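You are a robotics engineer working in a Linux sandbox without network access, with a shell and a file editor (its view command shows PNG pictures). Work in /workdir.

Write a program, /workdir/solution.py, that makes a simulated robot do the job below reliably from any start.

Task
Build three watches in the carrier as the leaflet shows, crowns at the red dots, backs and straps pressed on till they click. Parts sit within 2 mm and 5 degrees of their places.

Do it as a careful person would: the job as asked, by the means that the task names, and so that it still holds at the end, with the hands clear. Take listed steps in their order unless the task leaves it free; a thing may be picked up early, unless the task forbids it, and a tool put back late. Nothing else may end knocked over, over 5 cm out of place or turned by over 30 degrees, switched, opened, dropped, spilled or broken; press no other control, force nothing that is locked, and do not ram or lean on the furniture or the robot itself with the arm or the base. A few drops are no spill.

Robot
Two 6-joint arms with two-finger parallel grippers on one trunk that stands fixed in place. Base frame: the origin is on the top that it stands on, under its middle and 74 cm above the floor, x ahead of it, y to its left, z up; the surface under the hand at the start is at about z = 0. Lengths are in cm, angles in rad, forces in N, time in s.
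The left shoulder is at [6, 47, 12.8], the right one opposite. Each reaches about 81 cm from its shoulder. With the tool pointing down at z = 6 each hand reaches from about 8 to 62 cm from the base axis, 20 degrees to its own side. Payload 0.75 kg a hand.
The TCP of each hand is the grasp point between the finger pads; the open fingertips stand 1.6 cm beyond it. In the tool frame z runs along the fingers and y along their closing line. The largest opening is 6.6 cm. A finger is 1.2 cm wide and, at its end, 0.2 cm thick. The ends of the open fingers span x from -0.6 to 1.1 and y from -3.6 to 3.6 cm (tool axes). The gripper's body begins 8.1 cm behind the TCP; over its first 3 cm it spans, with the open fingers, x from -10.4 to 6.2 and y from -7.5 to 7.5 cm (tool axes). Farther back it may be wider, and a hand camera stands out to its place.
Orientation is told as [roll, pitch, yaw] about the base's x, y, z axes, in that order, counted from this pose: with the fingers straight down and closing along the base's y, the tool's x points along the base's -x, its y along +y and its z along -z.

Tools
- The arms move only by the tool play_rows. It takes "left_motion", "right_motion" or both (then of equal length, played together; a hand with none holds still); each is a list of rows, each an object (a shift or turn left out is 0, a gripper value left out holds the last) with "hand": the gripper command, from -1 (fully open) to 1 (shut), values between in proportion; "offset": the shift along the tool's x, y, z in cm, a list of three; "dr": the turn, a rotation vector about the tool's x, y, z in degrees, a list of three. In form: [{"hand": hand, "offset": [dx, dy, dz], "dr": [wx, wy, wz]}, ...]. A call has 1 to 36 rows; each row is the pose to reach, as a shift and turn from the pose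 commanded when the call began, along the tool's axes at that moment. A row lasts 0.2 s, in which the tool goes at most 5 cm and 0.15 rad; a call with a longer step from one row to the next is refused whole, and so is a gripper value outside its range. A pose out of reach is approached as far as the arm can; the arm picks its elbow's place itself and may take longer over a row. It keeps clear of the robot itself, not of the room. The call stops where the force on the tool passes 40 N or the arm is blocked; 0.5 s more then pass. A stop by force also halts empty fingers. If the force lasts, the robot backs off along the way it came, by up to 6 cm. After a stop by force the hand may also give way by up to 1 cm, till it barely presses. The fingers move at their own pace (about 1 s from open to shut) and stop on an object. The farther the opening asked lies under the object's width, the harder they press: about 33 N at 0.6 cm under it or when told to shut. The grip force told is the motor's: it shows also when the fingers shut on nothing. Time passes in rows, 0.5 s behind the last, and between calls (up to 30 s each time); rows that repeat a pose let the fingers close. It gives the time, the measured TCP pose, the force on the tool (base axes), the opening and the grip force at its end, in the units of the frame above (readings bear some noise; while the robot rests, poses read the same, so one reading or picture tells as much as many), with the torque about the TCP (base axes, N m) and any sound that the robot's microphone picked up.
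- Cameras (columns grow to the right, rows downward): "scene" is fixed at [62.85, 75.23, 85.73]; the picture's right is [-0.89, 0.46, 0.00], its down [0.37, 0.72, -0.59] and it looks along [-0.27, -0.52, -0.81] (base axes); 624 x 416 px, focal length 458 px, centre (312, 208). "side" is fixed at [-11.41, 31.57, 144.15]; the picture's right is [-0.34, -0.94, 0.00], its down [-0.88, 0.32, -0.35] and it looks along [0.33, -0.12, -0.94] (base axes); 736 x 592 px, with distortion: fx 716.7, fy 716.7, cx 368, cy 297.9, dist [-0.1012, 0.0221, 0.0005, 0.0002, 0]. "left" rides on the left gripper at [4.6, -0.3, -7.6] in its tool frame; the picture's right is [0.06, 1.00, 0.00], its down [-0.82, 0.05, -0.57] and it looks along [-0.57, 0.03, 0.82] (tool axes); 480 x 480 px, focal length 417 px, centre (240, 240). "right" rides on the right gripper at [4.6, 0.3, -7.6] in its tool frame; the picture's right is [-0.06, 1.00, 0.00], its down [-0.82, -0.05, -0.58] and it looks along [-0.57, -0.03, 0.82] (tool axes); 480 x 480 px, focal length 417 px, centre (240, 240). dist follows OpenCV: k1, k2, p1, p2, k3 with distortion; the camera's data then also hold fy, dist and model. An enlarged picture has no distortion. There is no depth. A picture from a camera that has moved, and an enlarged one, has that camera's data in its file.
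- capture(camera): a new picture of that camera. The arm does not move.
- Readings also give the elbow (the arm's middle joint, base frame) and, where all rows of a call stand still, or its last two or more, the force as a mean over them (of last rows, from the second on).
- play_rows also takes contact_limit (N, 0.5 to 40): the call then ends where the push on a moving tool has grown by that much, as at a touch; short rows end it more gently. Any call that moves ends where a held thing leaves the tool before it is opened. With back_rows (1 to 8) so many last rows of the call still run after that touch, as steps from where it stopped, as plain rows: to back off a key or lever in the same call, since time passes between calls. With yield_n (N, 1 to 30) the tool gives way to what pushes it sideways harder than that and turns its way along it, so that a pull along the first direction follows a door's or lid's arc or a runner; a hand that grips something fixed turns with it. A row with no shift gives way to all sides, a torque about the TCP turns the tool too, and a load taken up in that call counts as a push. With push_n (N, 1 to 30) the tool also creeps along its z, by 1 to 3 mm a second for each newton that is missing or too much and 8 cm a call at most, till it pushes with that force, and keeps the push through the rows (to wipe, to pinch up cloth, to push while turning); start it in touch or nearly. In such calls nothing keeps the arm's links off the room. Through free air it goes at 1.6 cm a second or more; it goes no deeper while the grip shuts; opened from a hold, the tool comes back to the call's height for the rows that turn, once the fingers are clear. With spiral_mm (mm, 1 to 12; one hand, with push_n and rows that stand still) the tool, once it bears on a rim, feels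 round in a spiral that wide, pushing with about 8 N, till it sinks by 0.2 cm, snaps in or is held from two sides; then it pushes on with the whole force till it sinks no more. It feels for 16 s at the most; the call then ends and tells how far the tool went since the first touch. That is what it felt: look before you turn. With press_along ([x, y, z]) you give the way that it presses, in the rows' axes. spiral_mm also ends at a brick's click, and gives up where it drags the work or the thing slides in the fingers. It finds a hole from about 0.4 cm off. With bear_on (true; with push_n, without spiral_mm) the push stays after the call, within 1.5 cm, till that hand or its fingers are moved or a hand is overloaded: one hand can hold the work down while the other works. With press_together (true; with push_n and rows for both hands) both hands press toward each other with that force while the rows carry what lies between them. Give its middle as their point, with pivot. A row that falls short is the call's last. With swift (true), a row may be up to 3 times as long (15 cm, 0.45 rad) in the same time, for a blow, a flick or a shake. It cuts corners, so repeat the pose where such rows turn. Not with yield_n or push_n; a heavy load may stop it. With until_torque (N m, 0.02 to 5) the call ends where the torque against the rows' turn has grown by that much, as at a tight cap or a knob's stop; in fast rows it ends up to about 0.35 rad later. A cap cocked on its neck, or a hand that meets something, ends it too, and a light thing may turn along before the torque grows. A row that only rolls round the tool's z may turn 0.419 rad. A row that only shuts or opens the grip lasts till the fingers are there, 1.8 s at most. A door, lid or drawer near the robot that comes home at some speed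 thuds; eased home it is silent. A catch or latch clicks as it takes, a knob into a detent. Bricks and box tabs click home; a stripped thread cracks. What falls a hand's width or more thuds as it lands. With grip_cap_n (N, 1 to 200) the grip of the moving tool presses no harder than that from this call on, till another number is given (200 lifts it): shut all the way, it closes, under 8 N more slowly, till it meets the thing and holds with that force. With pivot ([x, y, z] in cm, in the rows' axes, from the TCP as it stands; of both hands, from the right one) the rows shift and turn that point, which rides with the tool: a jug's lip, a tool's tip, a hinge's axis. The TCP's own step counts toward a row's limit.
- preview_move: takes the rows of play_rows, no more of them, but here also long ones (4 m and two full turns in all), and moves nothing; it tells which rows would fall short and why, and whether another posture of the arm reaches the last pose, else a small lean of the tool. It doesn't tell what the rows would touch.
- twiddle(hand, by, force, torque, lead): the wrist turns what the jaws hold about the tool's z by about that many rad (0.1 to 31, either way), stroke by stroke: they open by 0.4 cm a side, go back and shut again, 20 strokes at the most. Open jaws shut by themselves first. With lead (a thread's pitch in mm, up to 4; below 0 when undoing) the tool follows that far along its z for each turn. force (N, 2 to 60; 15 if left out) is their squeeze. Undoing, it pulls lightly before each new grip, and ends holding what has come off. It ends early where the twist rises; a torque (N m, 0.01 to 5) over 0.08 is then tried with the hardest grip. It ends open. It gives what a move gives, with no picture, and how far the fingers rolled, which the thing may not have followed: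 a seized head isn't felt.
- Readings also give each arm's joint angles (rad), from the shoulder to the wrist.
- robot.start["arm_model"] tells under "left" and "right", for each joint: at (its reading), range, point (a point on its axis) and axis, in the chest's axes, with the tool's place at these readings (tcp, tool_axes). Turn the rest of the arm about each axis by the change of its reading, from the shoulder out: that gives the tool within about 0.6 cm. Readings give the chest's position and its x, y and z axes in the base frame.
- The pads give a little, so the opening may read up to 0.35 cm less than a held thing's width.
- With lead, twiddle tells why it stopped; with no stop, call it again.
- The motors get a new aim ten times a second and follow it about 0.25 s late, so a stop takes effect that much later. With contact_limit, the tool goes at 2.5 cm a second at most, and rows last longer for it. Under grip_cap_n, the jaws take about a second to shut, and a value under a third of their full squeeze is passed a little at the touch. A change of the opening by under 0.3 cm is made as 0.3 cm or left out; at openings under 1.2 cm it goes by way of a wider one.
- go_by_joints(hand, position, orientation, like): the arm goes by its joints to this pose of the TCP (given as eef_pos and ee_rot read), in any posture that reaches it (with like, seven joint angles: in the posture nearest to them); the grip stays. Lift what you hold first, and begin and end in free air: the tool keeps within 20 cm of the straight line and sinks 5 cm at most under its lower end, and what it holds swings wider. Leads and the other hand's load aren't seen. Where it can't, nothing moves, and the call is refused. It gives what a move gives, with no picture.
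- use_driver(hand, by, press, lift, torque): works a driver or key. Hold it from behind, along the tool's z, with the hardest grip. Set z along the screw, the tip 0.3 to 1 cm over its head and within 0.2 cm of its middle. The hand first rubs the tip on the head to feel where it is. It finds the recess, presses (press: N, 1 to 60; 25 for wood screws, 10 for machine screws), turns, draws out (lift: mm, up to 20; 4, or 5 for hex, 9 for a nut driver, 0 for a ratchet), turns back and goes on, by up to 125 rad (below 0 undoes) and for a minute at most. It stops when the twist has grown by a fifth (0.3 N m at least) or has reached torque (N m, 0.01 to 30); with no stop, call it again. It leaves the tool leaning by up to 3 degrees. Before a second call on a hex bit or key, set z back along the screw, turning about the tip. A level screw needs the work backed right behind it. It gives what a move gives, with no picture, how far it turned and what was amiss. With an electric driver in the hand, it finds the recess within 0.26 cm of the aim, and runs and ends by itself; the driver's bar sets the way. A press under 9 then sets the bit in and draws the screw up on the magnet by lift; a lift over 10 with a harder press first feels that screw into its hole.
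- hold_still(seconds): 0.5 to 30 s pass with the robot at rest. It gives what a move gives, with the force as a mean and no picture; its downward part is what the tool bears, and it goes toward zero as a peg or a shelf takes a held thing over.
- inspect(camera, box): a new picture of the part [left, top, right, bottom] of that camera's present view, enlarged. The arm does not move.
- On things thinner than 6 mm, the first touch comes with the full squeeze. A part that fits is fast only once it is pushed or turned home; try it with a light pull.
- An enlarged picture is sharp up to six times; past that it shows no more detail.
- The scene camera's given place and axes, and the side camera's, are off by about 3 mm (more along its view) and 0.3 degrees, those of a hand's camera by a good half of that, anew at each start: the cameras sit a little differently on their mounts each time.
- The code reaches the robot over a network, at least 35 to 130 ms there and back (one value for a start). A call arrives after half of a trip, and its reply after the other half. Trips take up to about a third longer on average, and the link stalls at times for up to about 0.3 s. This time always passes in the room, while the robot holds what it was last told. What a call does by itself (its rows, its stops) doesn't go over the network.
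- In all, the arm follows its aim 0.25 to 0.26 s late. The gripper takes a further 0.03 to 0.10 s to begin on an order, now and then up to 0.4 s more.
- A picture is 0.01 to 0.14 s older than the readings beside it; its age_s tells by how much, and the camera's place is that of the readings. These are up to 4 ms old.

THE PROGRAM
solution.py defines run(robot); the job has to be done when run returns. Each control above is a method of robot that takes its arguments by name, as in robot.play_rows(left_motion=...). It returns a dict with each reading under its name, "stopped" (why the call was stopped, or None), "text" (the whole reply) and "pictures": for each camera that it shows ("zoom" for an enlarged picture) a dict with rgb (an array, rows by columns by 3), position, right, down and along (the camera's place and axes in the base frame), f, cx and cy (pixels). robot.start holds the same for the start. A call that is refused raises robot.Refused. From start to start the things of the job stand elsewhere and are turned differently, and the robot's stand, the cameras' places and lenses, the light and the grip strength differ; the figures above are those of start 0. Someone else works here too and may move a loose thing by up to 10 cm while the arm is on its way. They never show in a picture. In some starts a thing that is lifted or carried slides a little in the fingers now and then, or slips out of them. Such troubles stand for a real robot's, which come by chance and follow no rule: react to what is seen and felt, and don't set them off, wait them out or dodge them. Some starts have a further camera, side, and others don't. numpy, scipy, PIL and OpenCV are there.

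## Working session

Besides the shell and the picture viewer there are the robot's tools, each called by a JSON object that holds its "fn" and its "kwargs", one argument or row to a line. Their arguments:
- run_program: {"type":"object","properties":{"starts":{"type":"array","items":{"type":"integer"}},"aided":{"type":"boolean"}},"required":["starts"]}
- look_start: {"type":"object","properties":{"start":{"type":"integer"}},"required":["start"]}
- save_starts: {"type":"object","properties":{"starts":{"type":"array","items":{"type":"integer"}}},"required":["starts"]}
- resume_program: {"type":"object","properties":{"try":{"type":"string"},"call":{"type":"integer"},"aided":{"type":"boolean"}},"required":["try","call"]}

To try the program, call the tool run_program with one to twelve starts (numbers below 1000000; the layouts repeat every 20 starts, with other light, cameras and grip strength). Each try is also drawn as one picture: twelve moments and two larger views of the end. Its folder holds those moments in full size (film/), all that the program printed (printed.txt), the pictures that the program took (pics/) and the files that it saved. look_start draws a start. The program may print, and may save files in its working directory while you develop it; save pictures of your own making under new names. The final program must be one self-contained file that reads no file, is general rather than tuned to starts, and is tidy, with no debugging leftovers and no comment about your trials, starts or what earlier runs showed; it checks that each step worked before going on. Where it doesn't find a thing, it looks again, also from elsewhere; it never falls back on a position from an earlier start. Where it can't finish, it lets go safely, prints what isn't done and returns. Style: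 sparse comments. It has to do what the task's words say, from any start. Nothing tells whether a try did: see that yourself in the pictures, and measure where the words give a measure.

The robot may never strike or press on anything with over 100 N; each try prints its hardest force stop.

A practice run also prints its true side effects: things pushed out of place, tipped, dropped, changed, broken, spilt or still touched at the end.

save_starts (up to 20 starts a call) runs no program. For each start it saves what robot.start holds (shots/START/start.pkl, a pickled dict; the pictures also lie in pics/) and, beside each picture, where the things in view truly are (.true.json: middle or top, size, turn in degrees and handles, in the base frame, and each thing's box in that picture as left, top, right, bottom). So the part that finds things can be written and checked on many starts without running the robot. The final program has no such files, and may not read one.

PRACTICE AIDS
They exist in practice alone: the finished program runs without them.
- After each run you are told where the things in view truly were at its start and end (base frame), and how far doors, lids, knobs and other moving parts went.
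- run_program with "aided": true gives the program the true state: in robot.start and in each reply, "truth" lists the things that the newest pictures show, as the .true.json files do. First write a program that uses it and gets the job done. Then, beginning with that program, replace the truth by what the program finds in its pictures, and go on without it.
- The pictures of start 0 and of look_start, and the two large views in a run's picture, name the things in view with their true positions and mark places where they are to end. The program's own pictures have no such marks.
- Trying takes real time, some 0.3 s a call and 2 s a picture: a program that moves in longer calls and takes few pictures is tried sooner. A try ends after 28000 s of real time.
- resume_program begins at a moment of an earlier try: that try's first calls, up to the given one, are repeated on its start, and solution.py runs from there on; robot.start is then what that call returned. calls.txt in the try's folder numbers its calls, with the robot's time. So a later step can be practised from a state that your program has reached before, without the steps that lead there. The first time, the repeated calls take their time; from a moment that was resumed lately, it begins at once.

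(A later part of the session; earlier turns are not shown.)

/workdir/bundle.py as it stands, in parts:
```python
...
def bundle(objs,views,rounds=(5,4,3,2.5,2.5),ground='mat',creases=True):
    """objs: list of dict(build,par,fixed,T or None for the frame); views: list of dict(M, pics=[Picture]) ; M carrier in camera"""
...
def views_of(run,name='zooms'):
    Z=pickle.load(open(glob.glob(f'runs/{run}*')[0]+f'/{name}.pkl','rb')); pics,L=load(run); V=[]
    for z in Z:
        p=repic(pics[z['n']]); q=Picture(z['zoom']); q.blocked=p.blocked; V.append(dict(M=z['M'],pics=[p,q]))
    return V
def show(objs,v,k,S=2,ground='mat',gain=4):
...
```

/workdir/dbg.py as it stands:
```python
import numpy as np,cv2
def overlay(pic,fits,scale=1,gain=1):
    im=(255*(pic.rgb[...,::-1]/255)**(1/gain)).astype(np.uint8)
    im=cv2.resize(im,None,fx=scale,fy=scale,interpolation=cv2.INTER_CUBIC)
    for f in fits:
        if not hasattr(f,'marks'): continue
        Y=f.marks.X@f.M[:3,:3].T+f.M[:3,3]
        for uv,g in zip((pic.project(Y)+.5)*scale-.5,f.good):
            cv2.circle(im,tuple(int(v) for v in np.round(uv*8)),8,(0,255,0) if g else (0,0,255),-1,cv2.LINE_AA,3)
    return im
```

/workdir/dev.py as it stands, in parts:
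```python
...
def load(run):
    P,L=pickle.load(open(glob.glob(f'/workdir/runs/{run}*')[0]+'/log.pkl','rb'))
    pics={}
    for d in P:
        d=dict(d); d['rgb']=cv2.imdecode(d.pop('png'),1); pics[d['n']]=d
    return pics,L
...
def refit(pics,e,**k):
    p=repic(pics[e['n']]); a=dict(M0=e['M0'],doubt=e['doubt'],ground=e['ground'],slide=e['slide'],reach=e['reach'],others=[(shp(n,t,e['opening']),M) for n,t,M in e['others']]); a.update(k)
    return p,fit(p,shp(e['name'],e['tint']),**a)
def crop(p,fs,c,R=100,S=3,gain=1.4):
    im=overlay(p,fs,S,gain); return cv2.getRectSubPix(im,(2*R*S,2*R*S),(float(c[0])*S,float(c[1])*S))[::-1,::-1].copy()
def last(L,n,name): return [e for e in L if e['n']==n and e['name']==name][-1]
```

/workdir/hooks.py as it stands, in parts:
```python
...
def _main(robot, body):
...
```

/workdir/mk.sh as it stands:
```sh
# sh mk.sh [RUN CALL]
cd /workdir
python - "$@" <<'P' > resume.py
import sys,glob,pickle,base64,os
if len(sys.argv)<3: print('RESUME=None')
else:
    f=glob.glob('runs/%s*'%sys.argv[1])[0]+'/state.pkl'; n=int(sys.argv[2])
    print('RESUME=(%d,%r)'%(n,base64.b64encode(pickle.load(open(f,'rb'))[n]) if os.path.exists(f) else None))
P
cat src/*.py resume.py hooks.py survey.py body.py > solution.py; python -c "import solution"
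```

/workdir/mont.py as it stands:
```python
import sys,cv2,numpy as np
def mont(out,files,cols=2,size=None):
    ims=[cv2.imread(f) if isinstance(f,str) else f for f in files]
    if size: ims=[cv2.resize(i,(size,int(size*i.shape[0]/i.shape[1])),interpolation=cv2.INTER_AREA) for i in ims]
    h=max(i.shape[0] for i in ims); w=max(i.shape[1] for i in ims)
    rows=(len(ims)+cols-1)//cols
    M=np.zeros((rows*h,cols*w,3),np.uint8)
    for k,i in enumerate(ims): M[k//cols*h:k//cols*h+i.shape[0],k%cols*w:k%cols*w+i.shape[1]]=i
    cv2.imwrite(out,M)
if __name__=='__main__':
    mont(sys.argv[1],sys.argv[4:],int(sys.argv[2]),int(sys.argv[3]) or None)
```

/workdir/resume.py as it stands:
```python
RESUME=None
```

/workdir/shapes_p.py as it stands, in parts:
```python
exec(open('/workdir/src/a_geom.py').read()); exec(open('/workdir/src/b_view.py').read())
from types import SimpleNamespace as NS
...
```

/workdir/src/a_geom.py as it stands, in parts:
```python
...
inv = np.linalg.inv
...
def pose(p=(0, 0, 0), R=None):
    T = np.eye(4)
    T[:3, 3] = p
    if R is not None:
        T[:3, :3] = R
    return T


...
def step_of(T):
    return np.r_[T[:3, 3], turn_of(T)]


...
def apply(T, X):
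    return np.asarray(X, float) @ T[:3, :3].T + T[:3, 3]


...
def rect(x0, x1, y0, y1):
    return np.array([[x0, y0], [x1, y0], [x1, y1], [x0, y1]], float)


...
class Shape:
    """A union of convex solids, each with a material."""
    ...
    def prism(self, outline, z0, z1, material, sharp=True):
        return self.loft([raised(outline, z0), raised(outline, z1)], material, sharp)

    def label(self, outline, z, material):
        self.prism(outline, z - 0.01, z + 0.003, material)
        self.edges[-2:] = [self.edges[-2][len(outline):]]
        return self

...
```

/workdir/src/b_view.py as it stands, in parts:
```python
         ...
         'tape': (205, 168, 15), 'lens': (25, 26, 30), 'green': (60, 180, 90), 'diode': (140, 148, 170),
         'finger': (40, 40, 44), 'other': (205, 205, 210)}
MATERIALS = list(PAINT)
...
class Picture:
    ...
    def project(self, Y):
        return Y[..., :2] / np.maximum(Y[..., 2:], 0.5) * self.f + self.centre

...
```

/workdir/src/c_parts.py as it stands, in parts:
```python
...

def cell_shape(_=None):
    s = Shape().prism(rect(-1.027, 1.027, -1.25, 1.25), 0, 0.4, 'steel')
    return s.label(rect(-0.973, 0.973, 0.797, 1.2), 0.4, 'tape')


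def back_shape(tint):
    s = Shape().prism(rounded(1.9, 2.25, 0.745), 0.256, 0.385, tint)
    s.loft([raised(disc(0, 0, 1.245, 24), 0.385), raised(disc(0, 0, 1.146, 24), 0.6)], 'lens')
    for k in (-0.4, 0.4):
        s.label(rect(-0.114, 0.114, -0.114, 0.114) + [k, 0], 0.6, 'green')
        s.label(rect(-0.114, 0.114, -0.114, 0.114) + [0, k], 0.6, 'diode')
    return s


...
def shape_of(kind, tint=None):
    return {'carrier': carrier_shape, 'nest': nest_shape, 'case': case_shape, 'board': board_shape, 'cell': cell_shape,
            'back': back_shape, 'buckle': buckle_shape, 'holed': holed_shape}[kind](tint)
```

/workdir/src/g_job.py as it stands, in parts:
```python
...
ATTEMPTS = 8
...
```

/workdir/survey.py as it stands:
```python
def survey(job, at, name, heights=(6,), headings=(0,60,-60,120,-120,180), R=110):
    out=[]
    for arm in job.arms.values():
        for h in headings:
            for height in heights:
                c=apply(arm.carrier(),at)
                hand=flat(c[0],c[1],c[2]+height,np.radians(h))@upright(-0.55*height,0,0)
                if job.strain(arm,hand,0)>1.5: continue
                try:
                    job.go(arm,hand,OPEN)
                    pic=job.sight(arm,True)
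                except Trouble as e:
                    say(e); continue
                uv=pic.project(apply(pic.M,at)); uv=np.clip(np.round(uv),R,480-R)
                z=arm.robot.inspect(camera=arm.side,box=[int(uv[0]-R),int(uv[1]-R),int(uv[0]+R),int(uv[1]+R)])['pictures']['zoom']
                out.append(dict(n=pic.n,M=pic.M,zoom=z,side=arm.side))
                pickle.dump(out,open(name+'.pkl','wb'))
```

{"fn": "run_program", "kwargs": {
  "starts": [25,31],
  "aided": true
}}

```text
start 25: the program ran to its end; ended at 153 s after 94 calls; force stops 0; side effects: none; picture: runs/027_start25/film.png
truly, at the start (base frame, cm): black watch case middle [30.9, 50.4, 0.5], turned 108.0 degrees; framed main board middle [41.9, 35.4, 1.5], turned -82.0 degrees; silver watch cell middle [34.4, 34.3, 1.5], turned -82.0 degrees; white watch case middle [26.1, 21.3, 0.5], turned 179.0 degrees; framed main board middle [42.9, 27.9, 1.5], turned -82.0 degrees; silver watch cell middle [35.4, 26.9, 1.5], turned -82.0 degrees; pink watch case middle [21.3, 33.3, 0.5], turned -114.0 degrees; framed main board middle [44.0, 20.5, 1.5], turned -82.0 degrees; silver watch cell middle [36.4, 19.5, 1.5], turned -82.0 degrees; black back cover middle [23.1, -43.4, 1.6], turned -78.0 degrees; black buckle strap middle [35.0, -40.3, 1.4], turned -78.0 degrees; black holed strap middle [37.2, -44.5, 1.3], turned -78.0 degrees; white back cover middle [20.0, -28.7, 1.6], turned -78.0 degrees; white buckle strap middle [31.2, -22.3, 1.4], turned -78.0 degrees; white holed strap middle [33.4, -26.5, 1.3], turned -78.0 degrees; pink back cover middle [21.6, -36.1, 1.6], turned -78.0 degrees
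truly, at the end (base frame, cm): black watch case middle [30.9, 50.4, 0.5], turned 108.0 degrees; framed main board middle [41.9, 35.4, 1.5], turned -82.0 degrees; silver watch cell middle [29.5, 0.0, 2.2], turned -90.0 degrees; white watch case middle [30.0, -0.1, 1.9], turned -90.0 degrees; framed main board middle [30.0, 0.0, 1.9], turned -90.0 degrees; silver watch cell middle [35.4, 26.9, 1.5], turned -82.0 degrees; pink watch case middle [21.3, 33.3, 0.5], turned -114.0 degrees; framed main board middle [44.0, 20.5, 1.5], turned -82.0 degrees; silver watch cell middle [36.4, 19.5, 1.5], turned -82.0 degrees; black back cover middle [23.1, -43.4, 1.6], turned -78.0 degrees; black buckle strap middle [35.0, -40.3, 1.4], turned -78.0 degrees; black holed strap middle [37.2, -44.5, 1.3], turned -78.0 degrees; white back cover middle [20.0, -28.7, 1.6], turned -78.0 degrees; white buckle strap middle [31.2, -22.3, 1.4], turned -78.0 degrees; white holed strap middle [33.4, -26.5, 1.3], turned -78.0 degrees; pink back cover middle [21.6, -36.1, 1.6], turned -78.0 degrees
real 106.84995293617249

start 31: the program ran to its end; ended at 62 s after 30 calls; force stops 0; side effects: none; picture: runs/027_start31/film.png
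truly, at the start (base frame, cm): black watch case middle [7.8, 21.6, 0.5], turned -19.0 degrees; framed main board middle [38.5, 36.3, 1.5], turned -92.0 degrees; silver watch cell middle [30.9, 36.6, 1.5], turned -92.0 degrees; white watch case middle [17.4, 19.7, 0.5], turned -46.0 degrees; framed main board middle [38.2, 28.8, 1.5], turned -92.0 degrees; silver watch cell middle [30.6, 29.1, 1.5], turned -92.0 degrees; pink watch case middle [35.4, 48.0, 0.5], turned 146.0 degrees; framed main board middle [37.9, 21.4, 1.5], turned -92.0 degrees; silver watch cell middle [30.3, 21.7, 1.5], turned -92.0 degrees; black back cover middle [21.6, -40.8, 1.6], turned -74.0 degrees; black buckle strap middle [33.2, -36.8, 1.4], turned -74.0 degrees; black holed strap middle [35.7, -40.9, 1.3], turned -74.0 degrees; white back cover middle [17.5, -26.3, 1.6], turned -74.0 degrees; white buckle strap middle [28.2, -19.1, 1.4], turned -74.0 degrees; white holed strap middle [30.7, -23.2, 1.3], turned -74.0 degrees; pink back cover middle [19.5, -33.5, 1.6], turned -74.0 degrees
truly, at the end (base frame, cm): black watch case middle [7.8, 21.6, 0.5], turned -19.0 degrees; framed main board middle [38.5, 36.3, 1.5], turned -92.0 degrees; silver watch cell middle [30.9, 36.6, 1.5], turned -92.0 degrees; white watch case middle [17.4, 19.7, 0.5], turned -46.0 degrees; framed main board middle [38.2, 28.8, 1.5], turned -92.0 degrees; silver watch cell middle [30.6, 29.1, 1.5], turned -92.0 degrees; pink watch case middle [35.4, 48.0, 0.5], turned 146.0 degrees; framed main board middle [37.9, 21.4, 1.5], turned -92.0 degrees; silver watch cell middle [30.3, 21.7, 1.5], turned -92.0 degrees; black back cover middle [21.6, -40.8, 1.6], turned -74.0 degrees; black buckle strap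 middle [33.2, -36.8, 1.4], turned -74.0 degrees; black holed strap middle [35.7, -40.9, 1.3], turned -74.0 degrees; white back cover middle [17.5, -26.3, 1.6], turned -74.0 degrees; white buckle strap middle [28.2, -19.1, 1.4], turned -74.0 degrees; white holed strap middle [30.7, -23.2, 1.3], turned -74.0 degrees; pink back cover middle [19.5, -33.5, 1.6], turned -74.0 degrees
the left arm was stopped: stopped in row 5 (left hand): the held thing left the tool; the commanded pose is now the measured one
~~~^^^^^^
  File "solution.py", line 1496, in _install2
    _save(self); _install(self, part); _save(self)
                 ~~~~~~~~^^^^^^^^^^^^
  File "solution.py", line 1436, in new
    r = old(self, *a, **k)
  File "solution.py", line 1373, in install
    self.recover(part)
    ~~~~~~~~~~~~^^^^^^
  File "solution.py", line 1387, in recover
    raise SystemError('holding')
SystemError: holding

real 42.254653215408325
```

```bash
cd /workdir && for s in 25 31; do grep -v 'fit p' runs/027_start$s/log.txt | cut -c1-200; done
```

```text
[  17 c8] carrier [ 30.2   -0.13   1.12 -92.16] ['case of the pink watch', 'case of the black watch', 'case of the white watch']
[  35 c14]   guess [ 26.3   20.88   0.16 176.96]
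[  43 c16] FOUND case of the white watch [ 26.18  21.64   0.15 176.7 ] p6
[  48 c19]    fingers 5.60 -> 5.6 0.0 [ 26.31  21.65   3.84 167.06]
[  50 c21]   servo True p8 [-0.04  0.1   0.14] [-0.1 -0.1 -0.1] r 32
[  52 c23]   servo True p9 [0.01 0.01 0.06] [-0.  -0.  -0.1] r 33
[  54 c24]    fingers 0.00 -> 4.54 8.6 [ 26.29  21.54   0.58 175.41]
[  55 c25]  picked case of the white watch left heading -0 lean 6 opening 4.54 8.7 [-0.    0.    0.06] [ 0. -0.  0.]
[  66 c31]   servo True p11 [-0.01 -0.02  0.02] [-0.1  0.1 -0.1] r 53
[  68 c33]   servo True p12 [-0.07  0.05  0.12] [-0.2 -0.1 -0.2] r 53
[  69 c34]    fingers 5.34 -> 5.35 0.1 [ 30.14   0.2    1.88 -88.65]
[  73 c37]  inspect case of the white watch p13 [-0.03 -0.04  0.01] [-0.  -0.4 -0. ]
[  73 c37]  put seat
[  73 c37] INSTALL case of the white watch True real 52
[  73 c37]   guess [ 43.14  27.44   1.38 -85.18]
[  79 c39] FOUND board of the white watch [ 43.18  27.93   1.5  -84.99] p14
[  85 c42]    fingers 2.92 -> 2.81 0.1 [ 42.81  27.76   4.77 175.1 ]
[  90 c46]   servo True p16 [-0.02  0.04  0.02] [-0.1 -0.1 -0.5] r 41
[  91 c48]   servo True p17 [ 0.03 -0.1   0.07] [ 0.1  0.  -0.1] r 41
[  93 c49]    fingers 0.00 -> 2.56 6.5 [42.76 27.95  1.41 73.5 ]
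[  94 c50]  picked board of the white watch left heading 90 lean 0 opening 2.56 6.0 [ 0.02 -0.   -0.01] [ 0. -0.  0.]
[ 108 c60]   servo True p20 [ 0.05 -0.04  0.02] [ 0.2  0.3 -0.2] r 53
[ 110 c62]   servo True p21 [-0.01  0.04  0.15] [ 0.6  0.6 -0.5] r 52
[ 112 c63]    fingers 2.88 -> 2.84 0.2 [ 29.95   0.39   2.41 -40.1 ]
[ 113 c64]    fingers 2.16 -> 2.29 0.0 [ 29.94   0.38   2.41 -40.01]
[ 116 c67]  inspect board of the white watch p22 [-0.01 -0.04 -0.01] [-0.3  0.2  0.6]
[ 116 c67]  put seat
[ 116 c67] INSTALL board of the white watch True real 82
[ 116 c67]   guess [ 33.8   33.69   0.59 -83.83]
[ 122 c69] FOUND cell of the white watch [ 34.89  34.32   1.11 -85.78] p23
[ 126 c72]    fingers 2.95 -> 2.92 0.1 [34.92 34.25  4.35 45.73]
[ 128 c74]   servo True p25 [-0.01 -0.02  0.17] [-0.  -0.2  0.2] r 31
[ 130 c76]   servo True p26 [ 0.07 -0.09  0.03] [ 0.  -0.   0.1] r 32
[ 131 c77]    fingers 0.00 -> 2.05 5.9 [34.88 34.46  1.01 16.94]
[ 133 c78]  picked cell of the white watch left heading 90 lean 0 opening 2.05 6.0 [ 0.06 -0.    0.03] [ 0.  0. -0.]
[ 146 c88]   servo True p30 [ 0.06 -0.03  0.01] [ 0.   0.5 -0.6] r 53
[ 148 c90]   servo True p31 [-0.02  0.06  0.13] [ 0.4  0.8 -0.1] r 52
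[ 149 c91]    fingers 2.37 -> 2.36 0.1 [ 30.05   0.42   2.02 -46.65]
[ 153 c94]  inspect cell of the white watch p32 [ 0.01 -0.11  0.21] [-1.   0.3 -0.3]
[ 153 c94]  put seat
[ 153 c94] INSTALL cell of the white watch False real 107
[  18 c8] carrier [ 24.25  -1.17   1.76 -89.57] ['case of the pink watch', 'case of the black watch', 'case of the white watch']
[  36 c14]   guess [ 16.95  18.46   0.34 -45.69]
[  42 c16] FOUND case of the white watch [ 16.6   18.6    0.41 -45.11] p6
[  48 c19]    fingers 5.60 -> 5.61 0.0 [ 16.57  18.54   4.05 -19.72]
[  51 c22]   servo True p8 [-0.04  0.07 -0.02] [ 0.3  0.3 -0.2] r 30
[  53 c24]   servo True p9 [-0.03  0.08 -0.09] [ 0.  -0.  -0.3] r 30
[  55 c25]    fingers 0.00 -> 4.55 8.3 [ 16.53  18.74   0.76 126.58]
[  56 c26]    EVENT stopped in row 5 (left hand): the held thing left the tool; the commanded pose is now the measured one []
[  56 c26]   ! pick the left arm was stopped: stopped in row 5 (left hand): the held thing left the tool; the commanded pose is now the measured one
[  62 c30] Traceback (most recent call last):
  File "solution.py", line 1366, in install
    self.pick(arm, part, grip, where(arm))
    ~~~~~~~~~^^^^^^^^^^^^^^^^^^^^^^^^^^^^^
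  File "solution.py", line 1436, in new
    r = old(self, *a, **k)
  File "solution.py", line 1275, in pick
    arm.step(lifted(arm.hand, 1.5), False)
    ~~~~~~~~^^^^^^^^^^^^^^^^^^^^^^^^^^^^^^
  File "solution.py", line 847, in step
    lead = self.follow([self.q + change * k / count for k in range(1, count + 1)])
  File "solution.py", line 799, in follow
    raise Trouble('the %s arm was stopped: %s' % (self.side, self.reply['stopped']))
<run_path>.Trouble: the left arm was stopped: stopped in row 5 (left hand): the held thing left the tool; the commanded pose is now the measured one

During handling of the above exception, another exception occurred:

Traceback (most recent call last):
  File "solution.py", line 1503, in _main
    body(job)
    ~~~~^^^^^
  File "solution.py", line 1531, in body
    job.install(part)
    ~~~~~~~~~~~^^^^^^
  File "solution.py", line 1496, in _install2
    _save(self); _install(self, part); _save(self)
                 ~~~~~~~~^^^^^^^^^^^^
  File "solution.py", line 1436, in new
    r = old(self, *a, **k)
  File "solution.py", line 1373, in install
    self.recover(part)
    ~~~~~~~~~~~~^^^^^^
  File "solution.py", line 1387, in recover
    raise SystemError('holding')
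SystemError: holding
```

```bash
cd /workdir && cp body.py body_main.py && cat > body.py <<'E'
VERBOSE=True; ATTEMPTS=1; SHOTS=25
def body(job):
    survey(job,(0,0,0.5),'zooms',heights=(5,),headings=(0,90,-90,180))
def run(robot): _main(robot, body)
E
sh mk.sh 027_start25 94
```

```text
(no output)
```

{"fn": "resume_program", "kwargs": {
  "try": "027_start25",
  "call": 94,
  "aided": true
}}

```text
start 25: the program ran to its end; ended at 193 s after 23 calls; force stops 0; side effects: none; picture: runs/028_start25/film.png
truly, at the start (base frame, cm): black watch case middle [30.9, 50.4, 0.5], turned 108.0 degrees; framed main board middle [41.9, 35.4, 1.5], turned -82.0 degrees; silver watch cell middle [34.4, 34.3, 1.5], turned -82.0 degrees; white watch case middle [26.1, 21.3, 0.5], turned 179.0 degrees; framed main board middle [42.9, 27.9, 1.5], turned -82.0 degrees; silver watch cell middle [35.4, 26.9, 1.5], turned -82.0 degrees; pink watch case middle [21.3, 33.3, 0.5], turned -114.0 degrees; framed main board middle [44.0, 20.5, 1.5], turned -82.0 degrees; silver watch cell middle [36.4, 19.5, 1.5], turned -82.0 degrees; black back cover middle [23.1, -43.4, 1.6], turned -78.0 degrees; black buckle strap middle [35.0, -40.3, 1.4], turned -78.0 degrees; black holed strap middle [37.2, -44.5, 1.3], turned -78.0 degrees; white back cover middle [20.0, -28.7, 1.6], turned -78.0 degrees; white buckle strap middle [31.2, -22.3, 1.4], turned -78.0 degrees; white holed strap middle [33.4, -26.5, 1.3], turned -78.0 degrees; pink back cover middle [21.6, -36.1, 1.6], turned -78.0 degrees
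truly, at the end (base frame, cm): black watch case middle [30.9, 50.4, 0.5], turned 108.0 degrees; framed main board middle [41.9, 35.4, 1.5], turned -82.0 degrees; silver watch cell middle [29.5, 0.0, 2.2], turned -90.0 degrees; white watch case middle [30.0, -0.1, 1.9], turned -90.0 degrees; framed main board middle [30.0, 0.0, 1.9], turned -90.0 degrees; silver watch cell middle [35.4, 26.9, 1.5], turned -82.0 degrees; pink watch case middle [21.3, 33.3, 0.5], turned -114.0 degrees; framed main board middle [44.0, 20.5, 1.5], turned -82.0 degrees; silver watch cell middle [36.4, 19.5, 1.5], turned -82.0 degrees; black back cover middle [23.1, -43.4, 1.6], turned -78.0 degrees; black buckle strap middle [35.0, -40.3, 1.4], turned -78.0 degrees; black holed strap middle [37.2, -44.5, 1.3], turned -78.0 degrees; white back cover middle [20.0, -28.7, 1.6], turned -78.0 degrees; white buckle strap middle [31.2, -22.3, 1.4], turned -78.0 degrees; white holed strap middle [33.4, -26.5, 1.3], turned -78.0 degrees; pink back cover middle [21.6, -36.1, 1.6], turned -78.0 degrees
real 102.79980206489563
```

```bash
cd /workdir && cat > zv.py <<'E'
from dev import *
Z=pickle.load(open(glob.glob(f'runs/{sys.argv[1]}*')[0]+'/zooms.pkl','rb'))
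ims=[(255*(Picture(z['zoom']).rgb/255)**0.8)[::-1,::-1,::-1].astype(np.uint8) for z in Z]
print(len(ims)); mont('v/a.png',ims[:6],3,480)
E
python zv.py 028
```

```text
6
```

View /workdir/v/a.png

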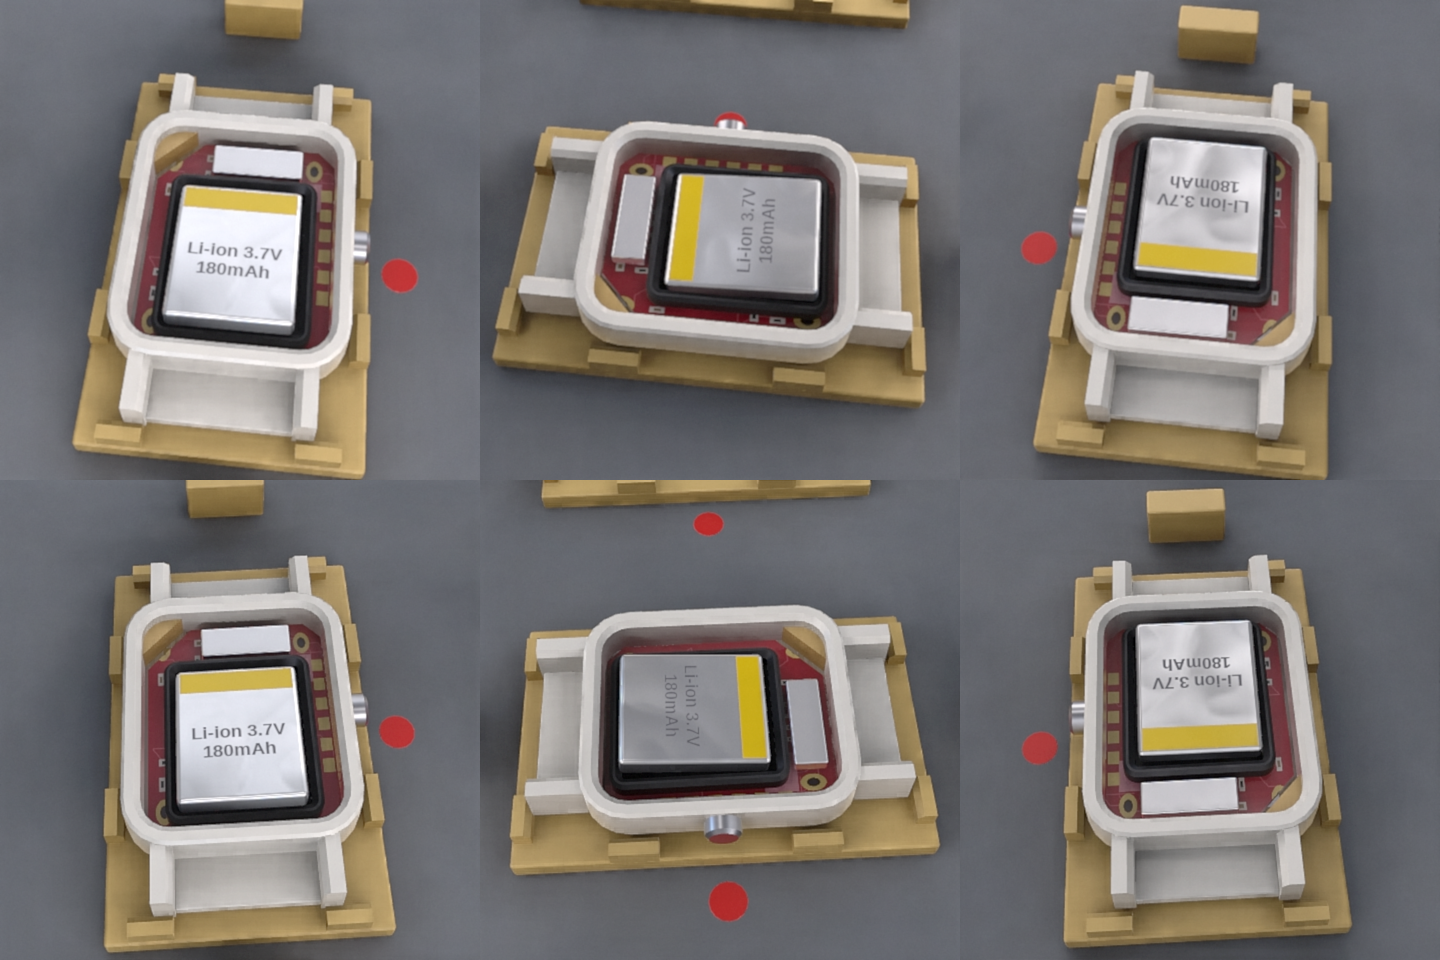

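```bash
cd /workdir && cat > t8.py <<'E'
from bundle import *
V=views_of('028_start25')
def car(p): return shape_of('carrier',('black','white','pink'))
def cas(p): return shape_of('case','white')
def brd(p): return shape_of('board')
def cell(p):
    top=rect(-p.a,p.a,-p.b,p.b)
    s=Shape().prism(top,0,.4,'black',False).label(top,.4,'steel')
    return s.label(rect(-p.ta,p.ta,p.t0,p.t1),.403,'tape')
objs=[dict(build=car,par={},fixed=[],T=np.eye(4),free=False),dict(build=cas,par={},fixed=[],T=pose((-.03,-.04,.035))),dict(build=brd,par={},fixed=[],T=pose((-.04,-.07,.36))),
 dict(build=cell,par=dict(a=1.02,b=1.25,ta=.973,t0=.797,t1=1.2),fixed=[],T=pose((-.03,-.47,.6)))]
bundle(objs,V,(8,6,5,4,3),creases=False); bundle(objs,V,(4,3,2.5,2.5),creases=False)
print(step_of(inv(objs[2]['T'])@objs[3]['T']).round(3))
mont('v/a.png',[show(objs,V[i],1,4)[450:1400,500:1450] for i in (1,4)],2)
E
python t8.py
```

```text
{(0, False): (0.29, 0.91), (1, False): (0.22, 0.94), (2, False): (0.34, 0.95), (3, False): (0.34, 0.97), (0, True): (0.2, 0.98), (1, True): (0.18, 0.97), (2, True): (0.28, 0.89), (3, True): (0.14, 0.99)}
car [0. 0. 0.] [0. 0. 0.] 
cas [-0.012 -0.04   0.039] [-0.04  0.   -0.01] 
brd [ 0.01  -0.03   0.358] [0.14 0.38 0.3 ] 
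cell [-0.015 -0.476  0.548] [-4.63 -0.53 -0.01] a=1.047 b=1.252 ta=0.966 t0=0.797 t1=1.181
{(0, False): (0.27, 0.9), (1, False): (0.22, 0.94), (2, False): (0.35, 0.94), (3, False): (0.32, 0.97), (0, True): (0.2, 0.98), (1, True): (0.17, 0.97), (2, True): (0.28, 0.89), (3, True): (0.13, 0.95)}
car [0. 0. 0.] [0. 0. 0.] 
cas [-0.012 -0.041  0.04 ] [ 0.    0.01 -0.01] 
brd [ 0.009 -0.031  0.359] [0.2  0.42 0.29] 
cell [-0.014 -0.476  0.547] [-4.58 -0.53 -0.01] a=1.048 b=1.251 ta=0.967 t0=0.799 t1=1.181
[-0.027 -0.444  0.19  -0.083 -0.016 -0.006]
```

View /workdir/v/a.png

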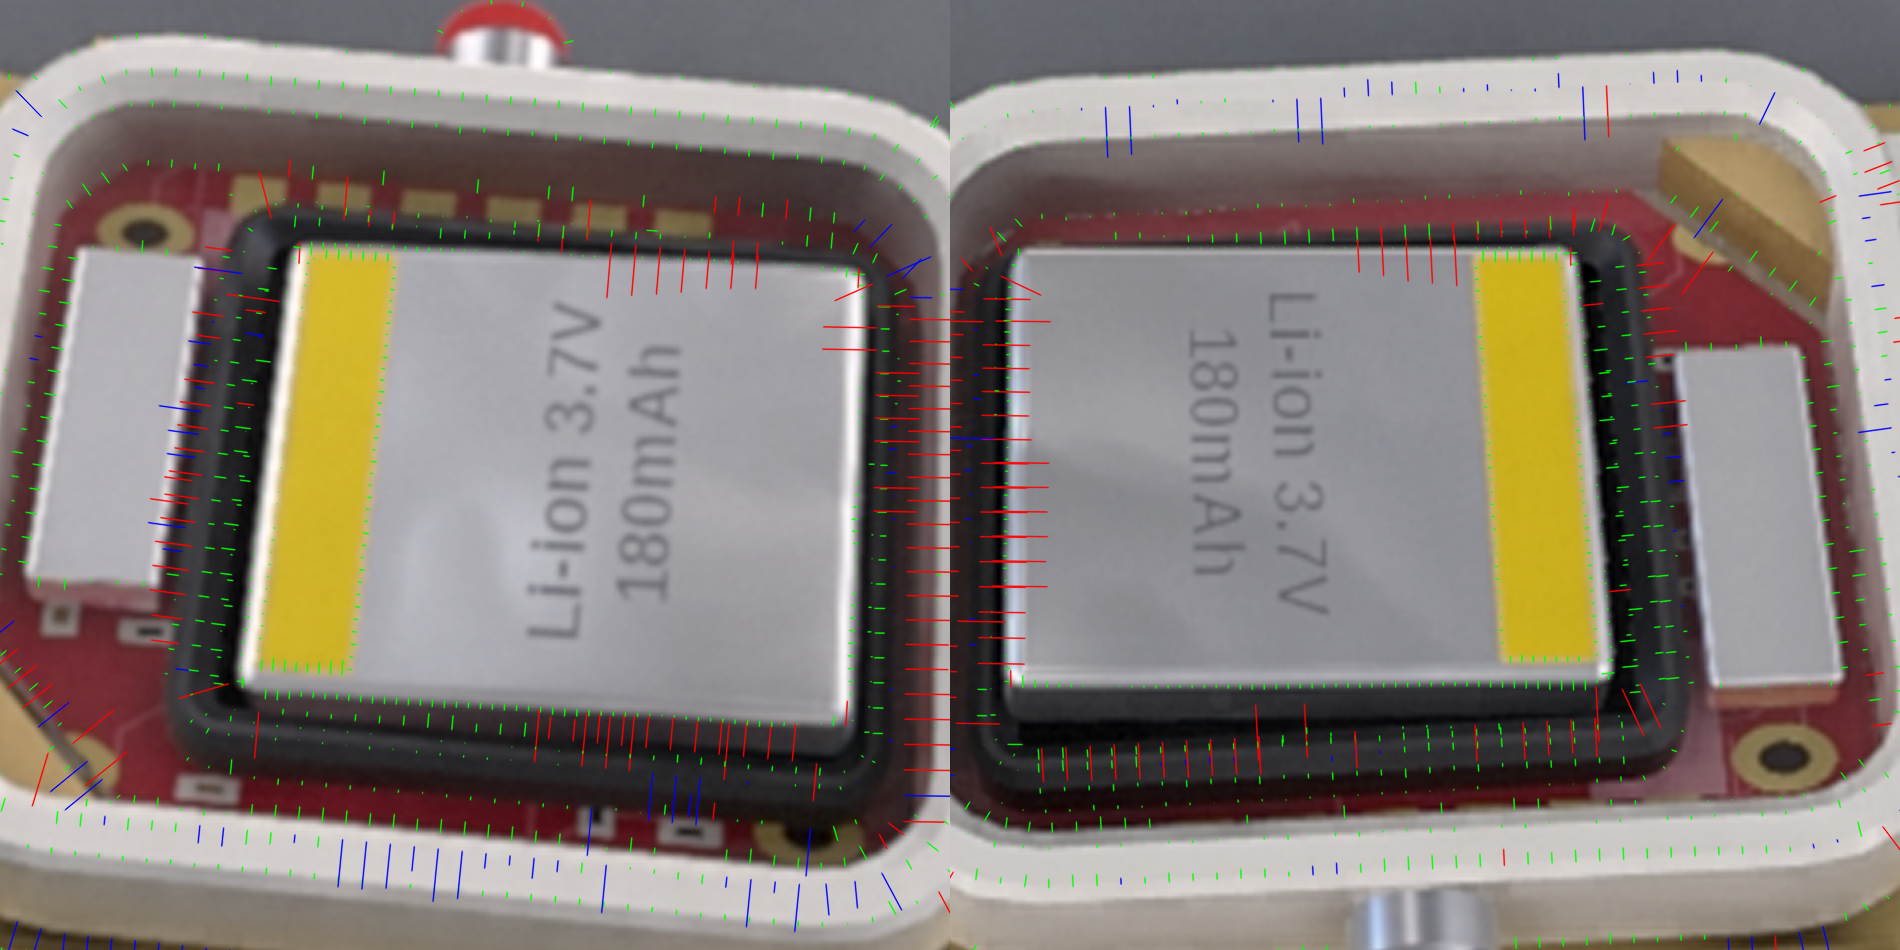

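```bash
cd /workdir && python - <<'E'
s=open('src/c_parts.py').read()
old=s[s.index("def cell_shape"):s.index("def back_shape")]
s=s.replace(old,'''def cell_shape(_=None):
    top = rect(-1.04, 1.04, -1.25, 1.25)
    s = Shape().prism(top, 0, 0.4, 'mirror', False).label(top, 0.4, 'steel')
    return s.label(rect(-0.967, 0.967, 0.798, 1.185), 0.403, 'tape')


''')
open('src/c_parts.py','w').write(s)
s=open('src/b_view.py').read()
s=s.replace("'finger': (40, 40, 44),","'mirror': (100, 100, 104), 'finger': (40, 40, 44),")
open('src/b_view.py','w').write(s)
E
cat > t4.py <<'E'
from dev import *
pics,L=load('027_start25')
ims=[]
for n,name in [(24,'cell'),(25,'cell'),(26,'cell'),(27,'cell'),(30,'cell'),(31,'cell'),(32,'cell')]:
    e=last(L,n,name); p,f=refit(pics,e)
    d=step_of(inv(e['M'])@f.M); print(n,round(f.share,2),f.count,round(f.error,2),d[:3].round(2),deg(d[3:]).round(1))
    c=p.project(apply(f.M,[0,0,0.2]))
    ims.append(crop(p,[f],c,70,3,1.2))
mont('v/a.png',ims,4)
E
python t4.py
```

```text
24 0.99 112 0.36 [-0.03 -0.2   0.48] [ 0.4 -0.7 -0.4]
25 0.94 170 0.52 [-0.04 -0.25  0.43] [ 0.1 -0.1  0.2]
26 0.95 183 0.52 [-0.04 -0.25  0.41] [ 0.3 -0.1  0.1]
27 0.49 65 0.34 [-0.01  0.01 -0.02] [0.1 0.  0.1]
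30 0.68 77 0.3 [-0.02 -0.02  0.04] [ 0.5 -0.   0.2]
31 0.71 91 0.41 [-0.02 -0.01  0.01] [ 0.1 -0.1  0.1]
32 1.0 98 0.32 [-0.    0.05 -0.1 ] [-2.  -0.2 -0.2]
```

View /workdir/v/a.png

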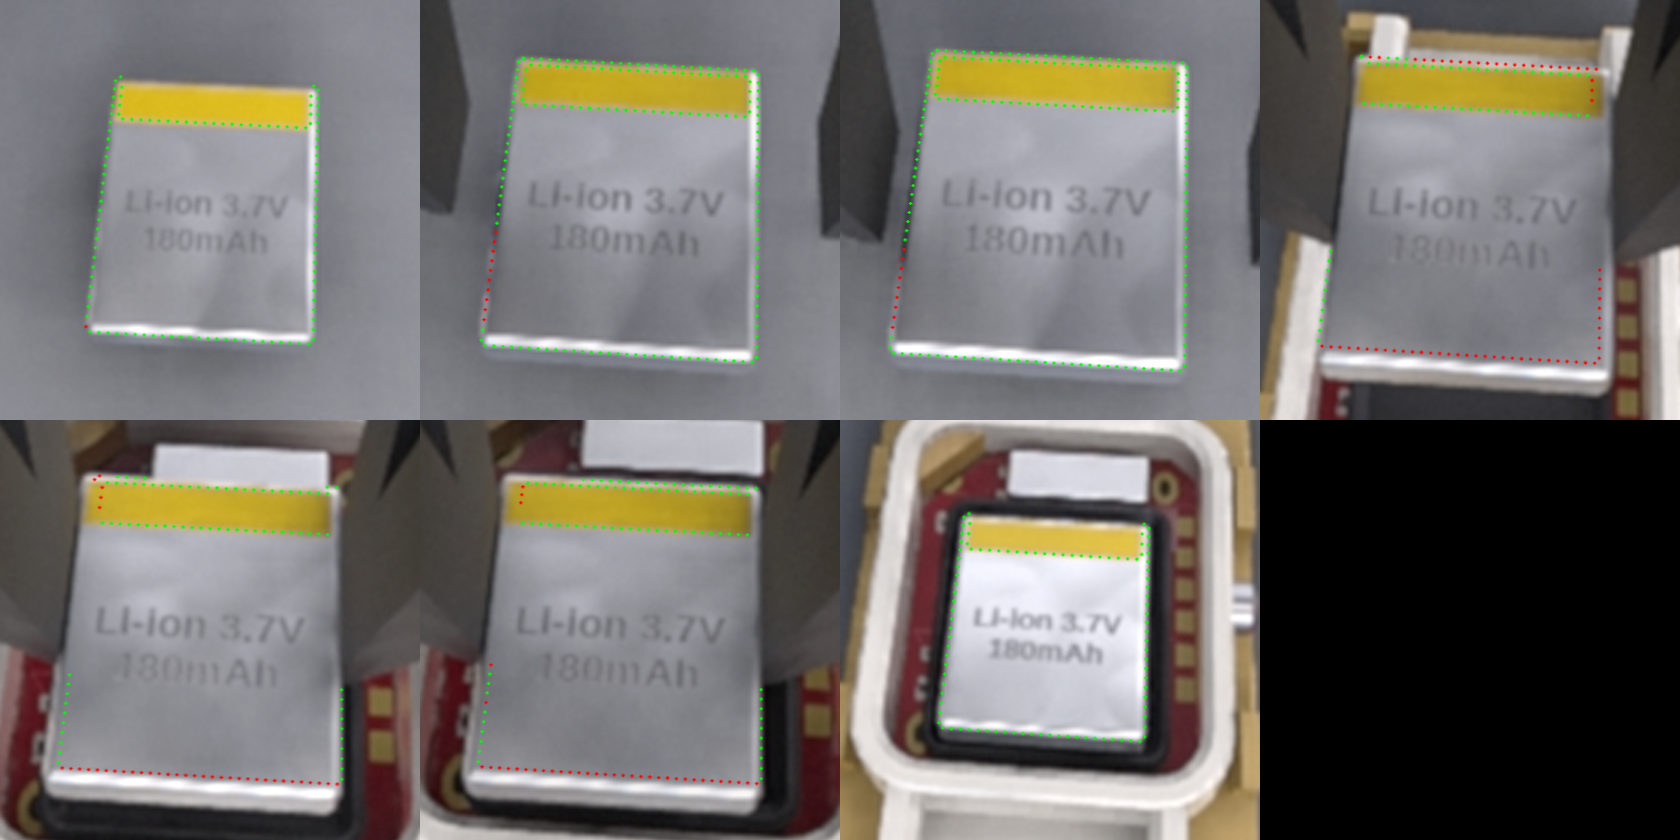

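```bash
cd /workdir && cat > t9.py <<'E'
from dev import *
L5=pickle.load(open('runs/005_start0/log.pkl','rb'));L6=pickle.load(open('runs/006_start0/log.pkl','rb'))
from collections import Counter
print(Counter(l['tag'] for l in L5),Counter(l['tag'] for l in L6))
G=lambda L,*t:[Picture(l['pic']) for l in L if l['tag'] in t]
ps=G(L6,'cell')[:4]+G(L5,'back')[:2]+G(L5,'strap')[:2]
print([(p.f,p.size) for p in ps])
mont('v/a.png',[p.rgb[::-1,::-1,::-1].astype(np.uint8) for p in ps],4,440)
E
python t9.py
```

```text
Counter({'case_full': 7, 'case': 7, 'cell_full': 6, 'cell': 6, 'board_full': 6, 'board': 6, 'nest_full': 6, 'nest': 6, 'back_full': 6, 'back': 6, 'strap_full': 5, 'strap': 5, 'finger': 4, 'fingerz': 3, 'nestr_full': 3, 'hand': 2, 'scene': 1}) Counter({'cell_full': 6, 'cell': 6, 'board_full': 6, 'board': 6, 'nest_full': 6, 'nest': 6, 'leaf': 4, 'hand': 3, 'hand_full': 2, 'leaf_full': 1})
[(1335.3, array([480, 480])), (1335.3, array([480, 480])), (1335.3, array([480, 480])), (1335.3, array([480, 480])), (953.8, array([480, 480])), (953.8, array([480, 480])), (589.1, array([480, 480])), (589.1, array([480, 480]))]
```

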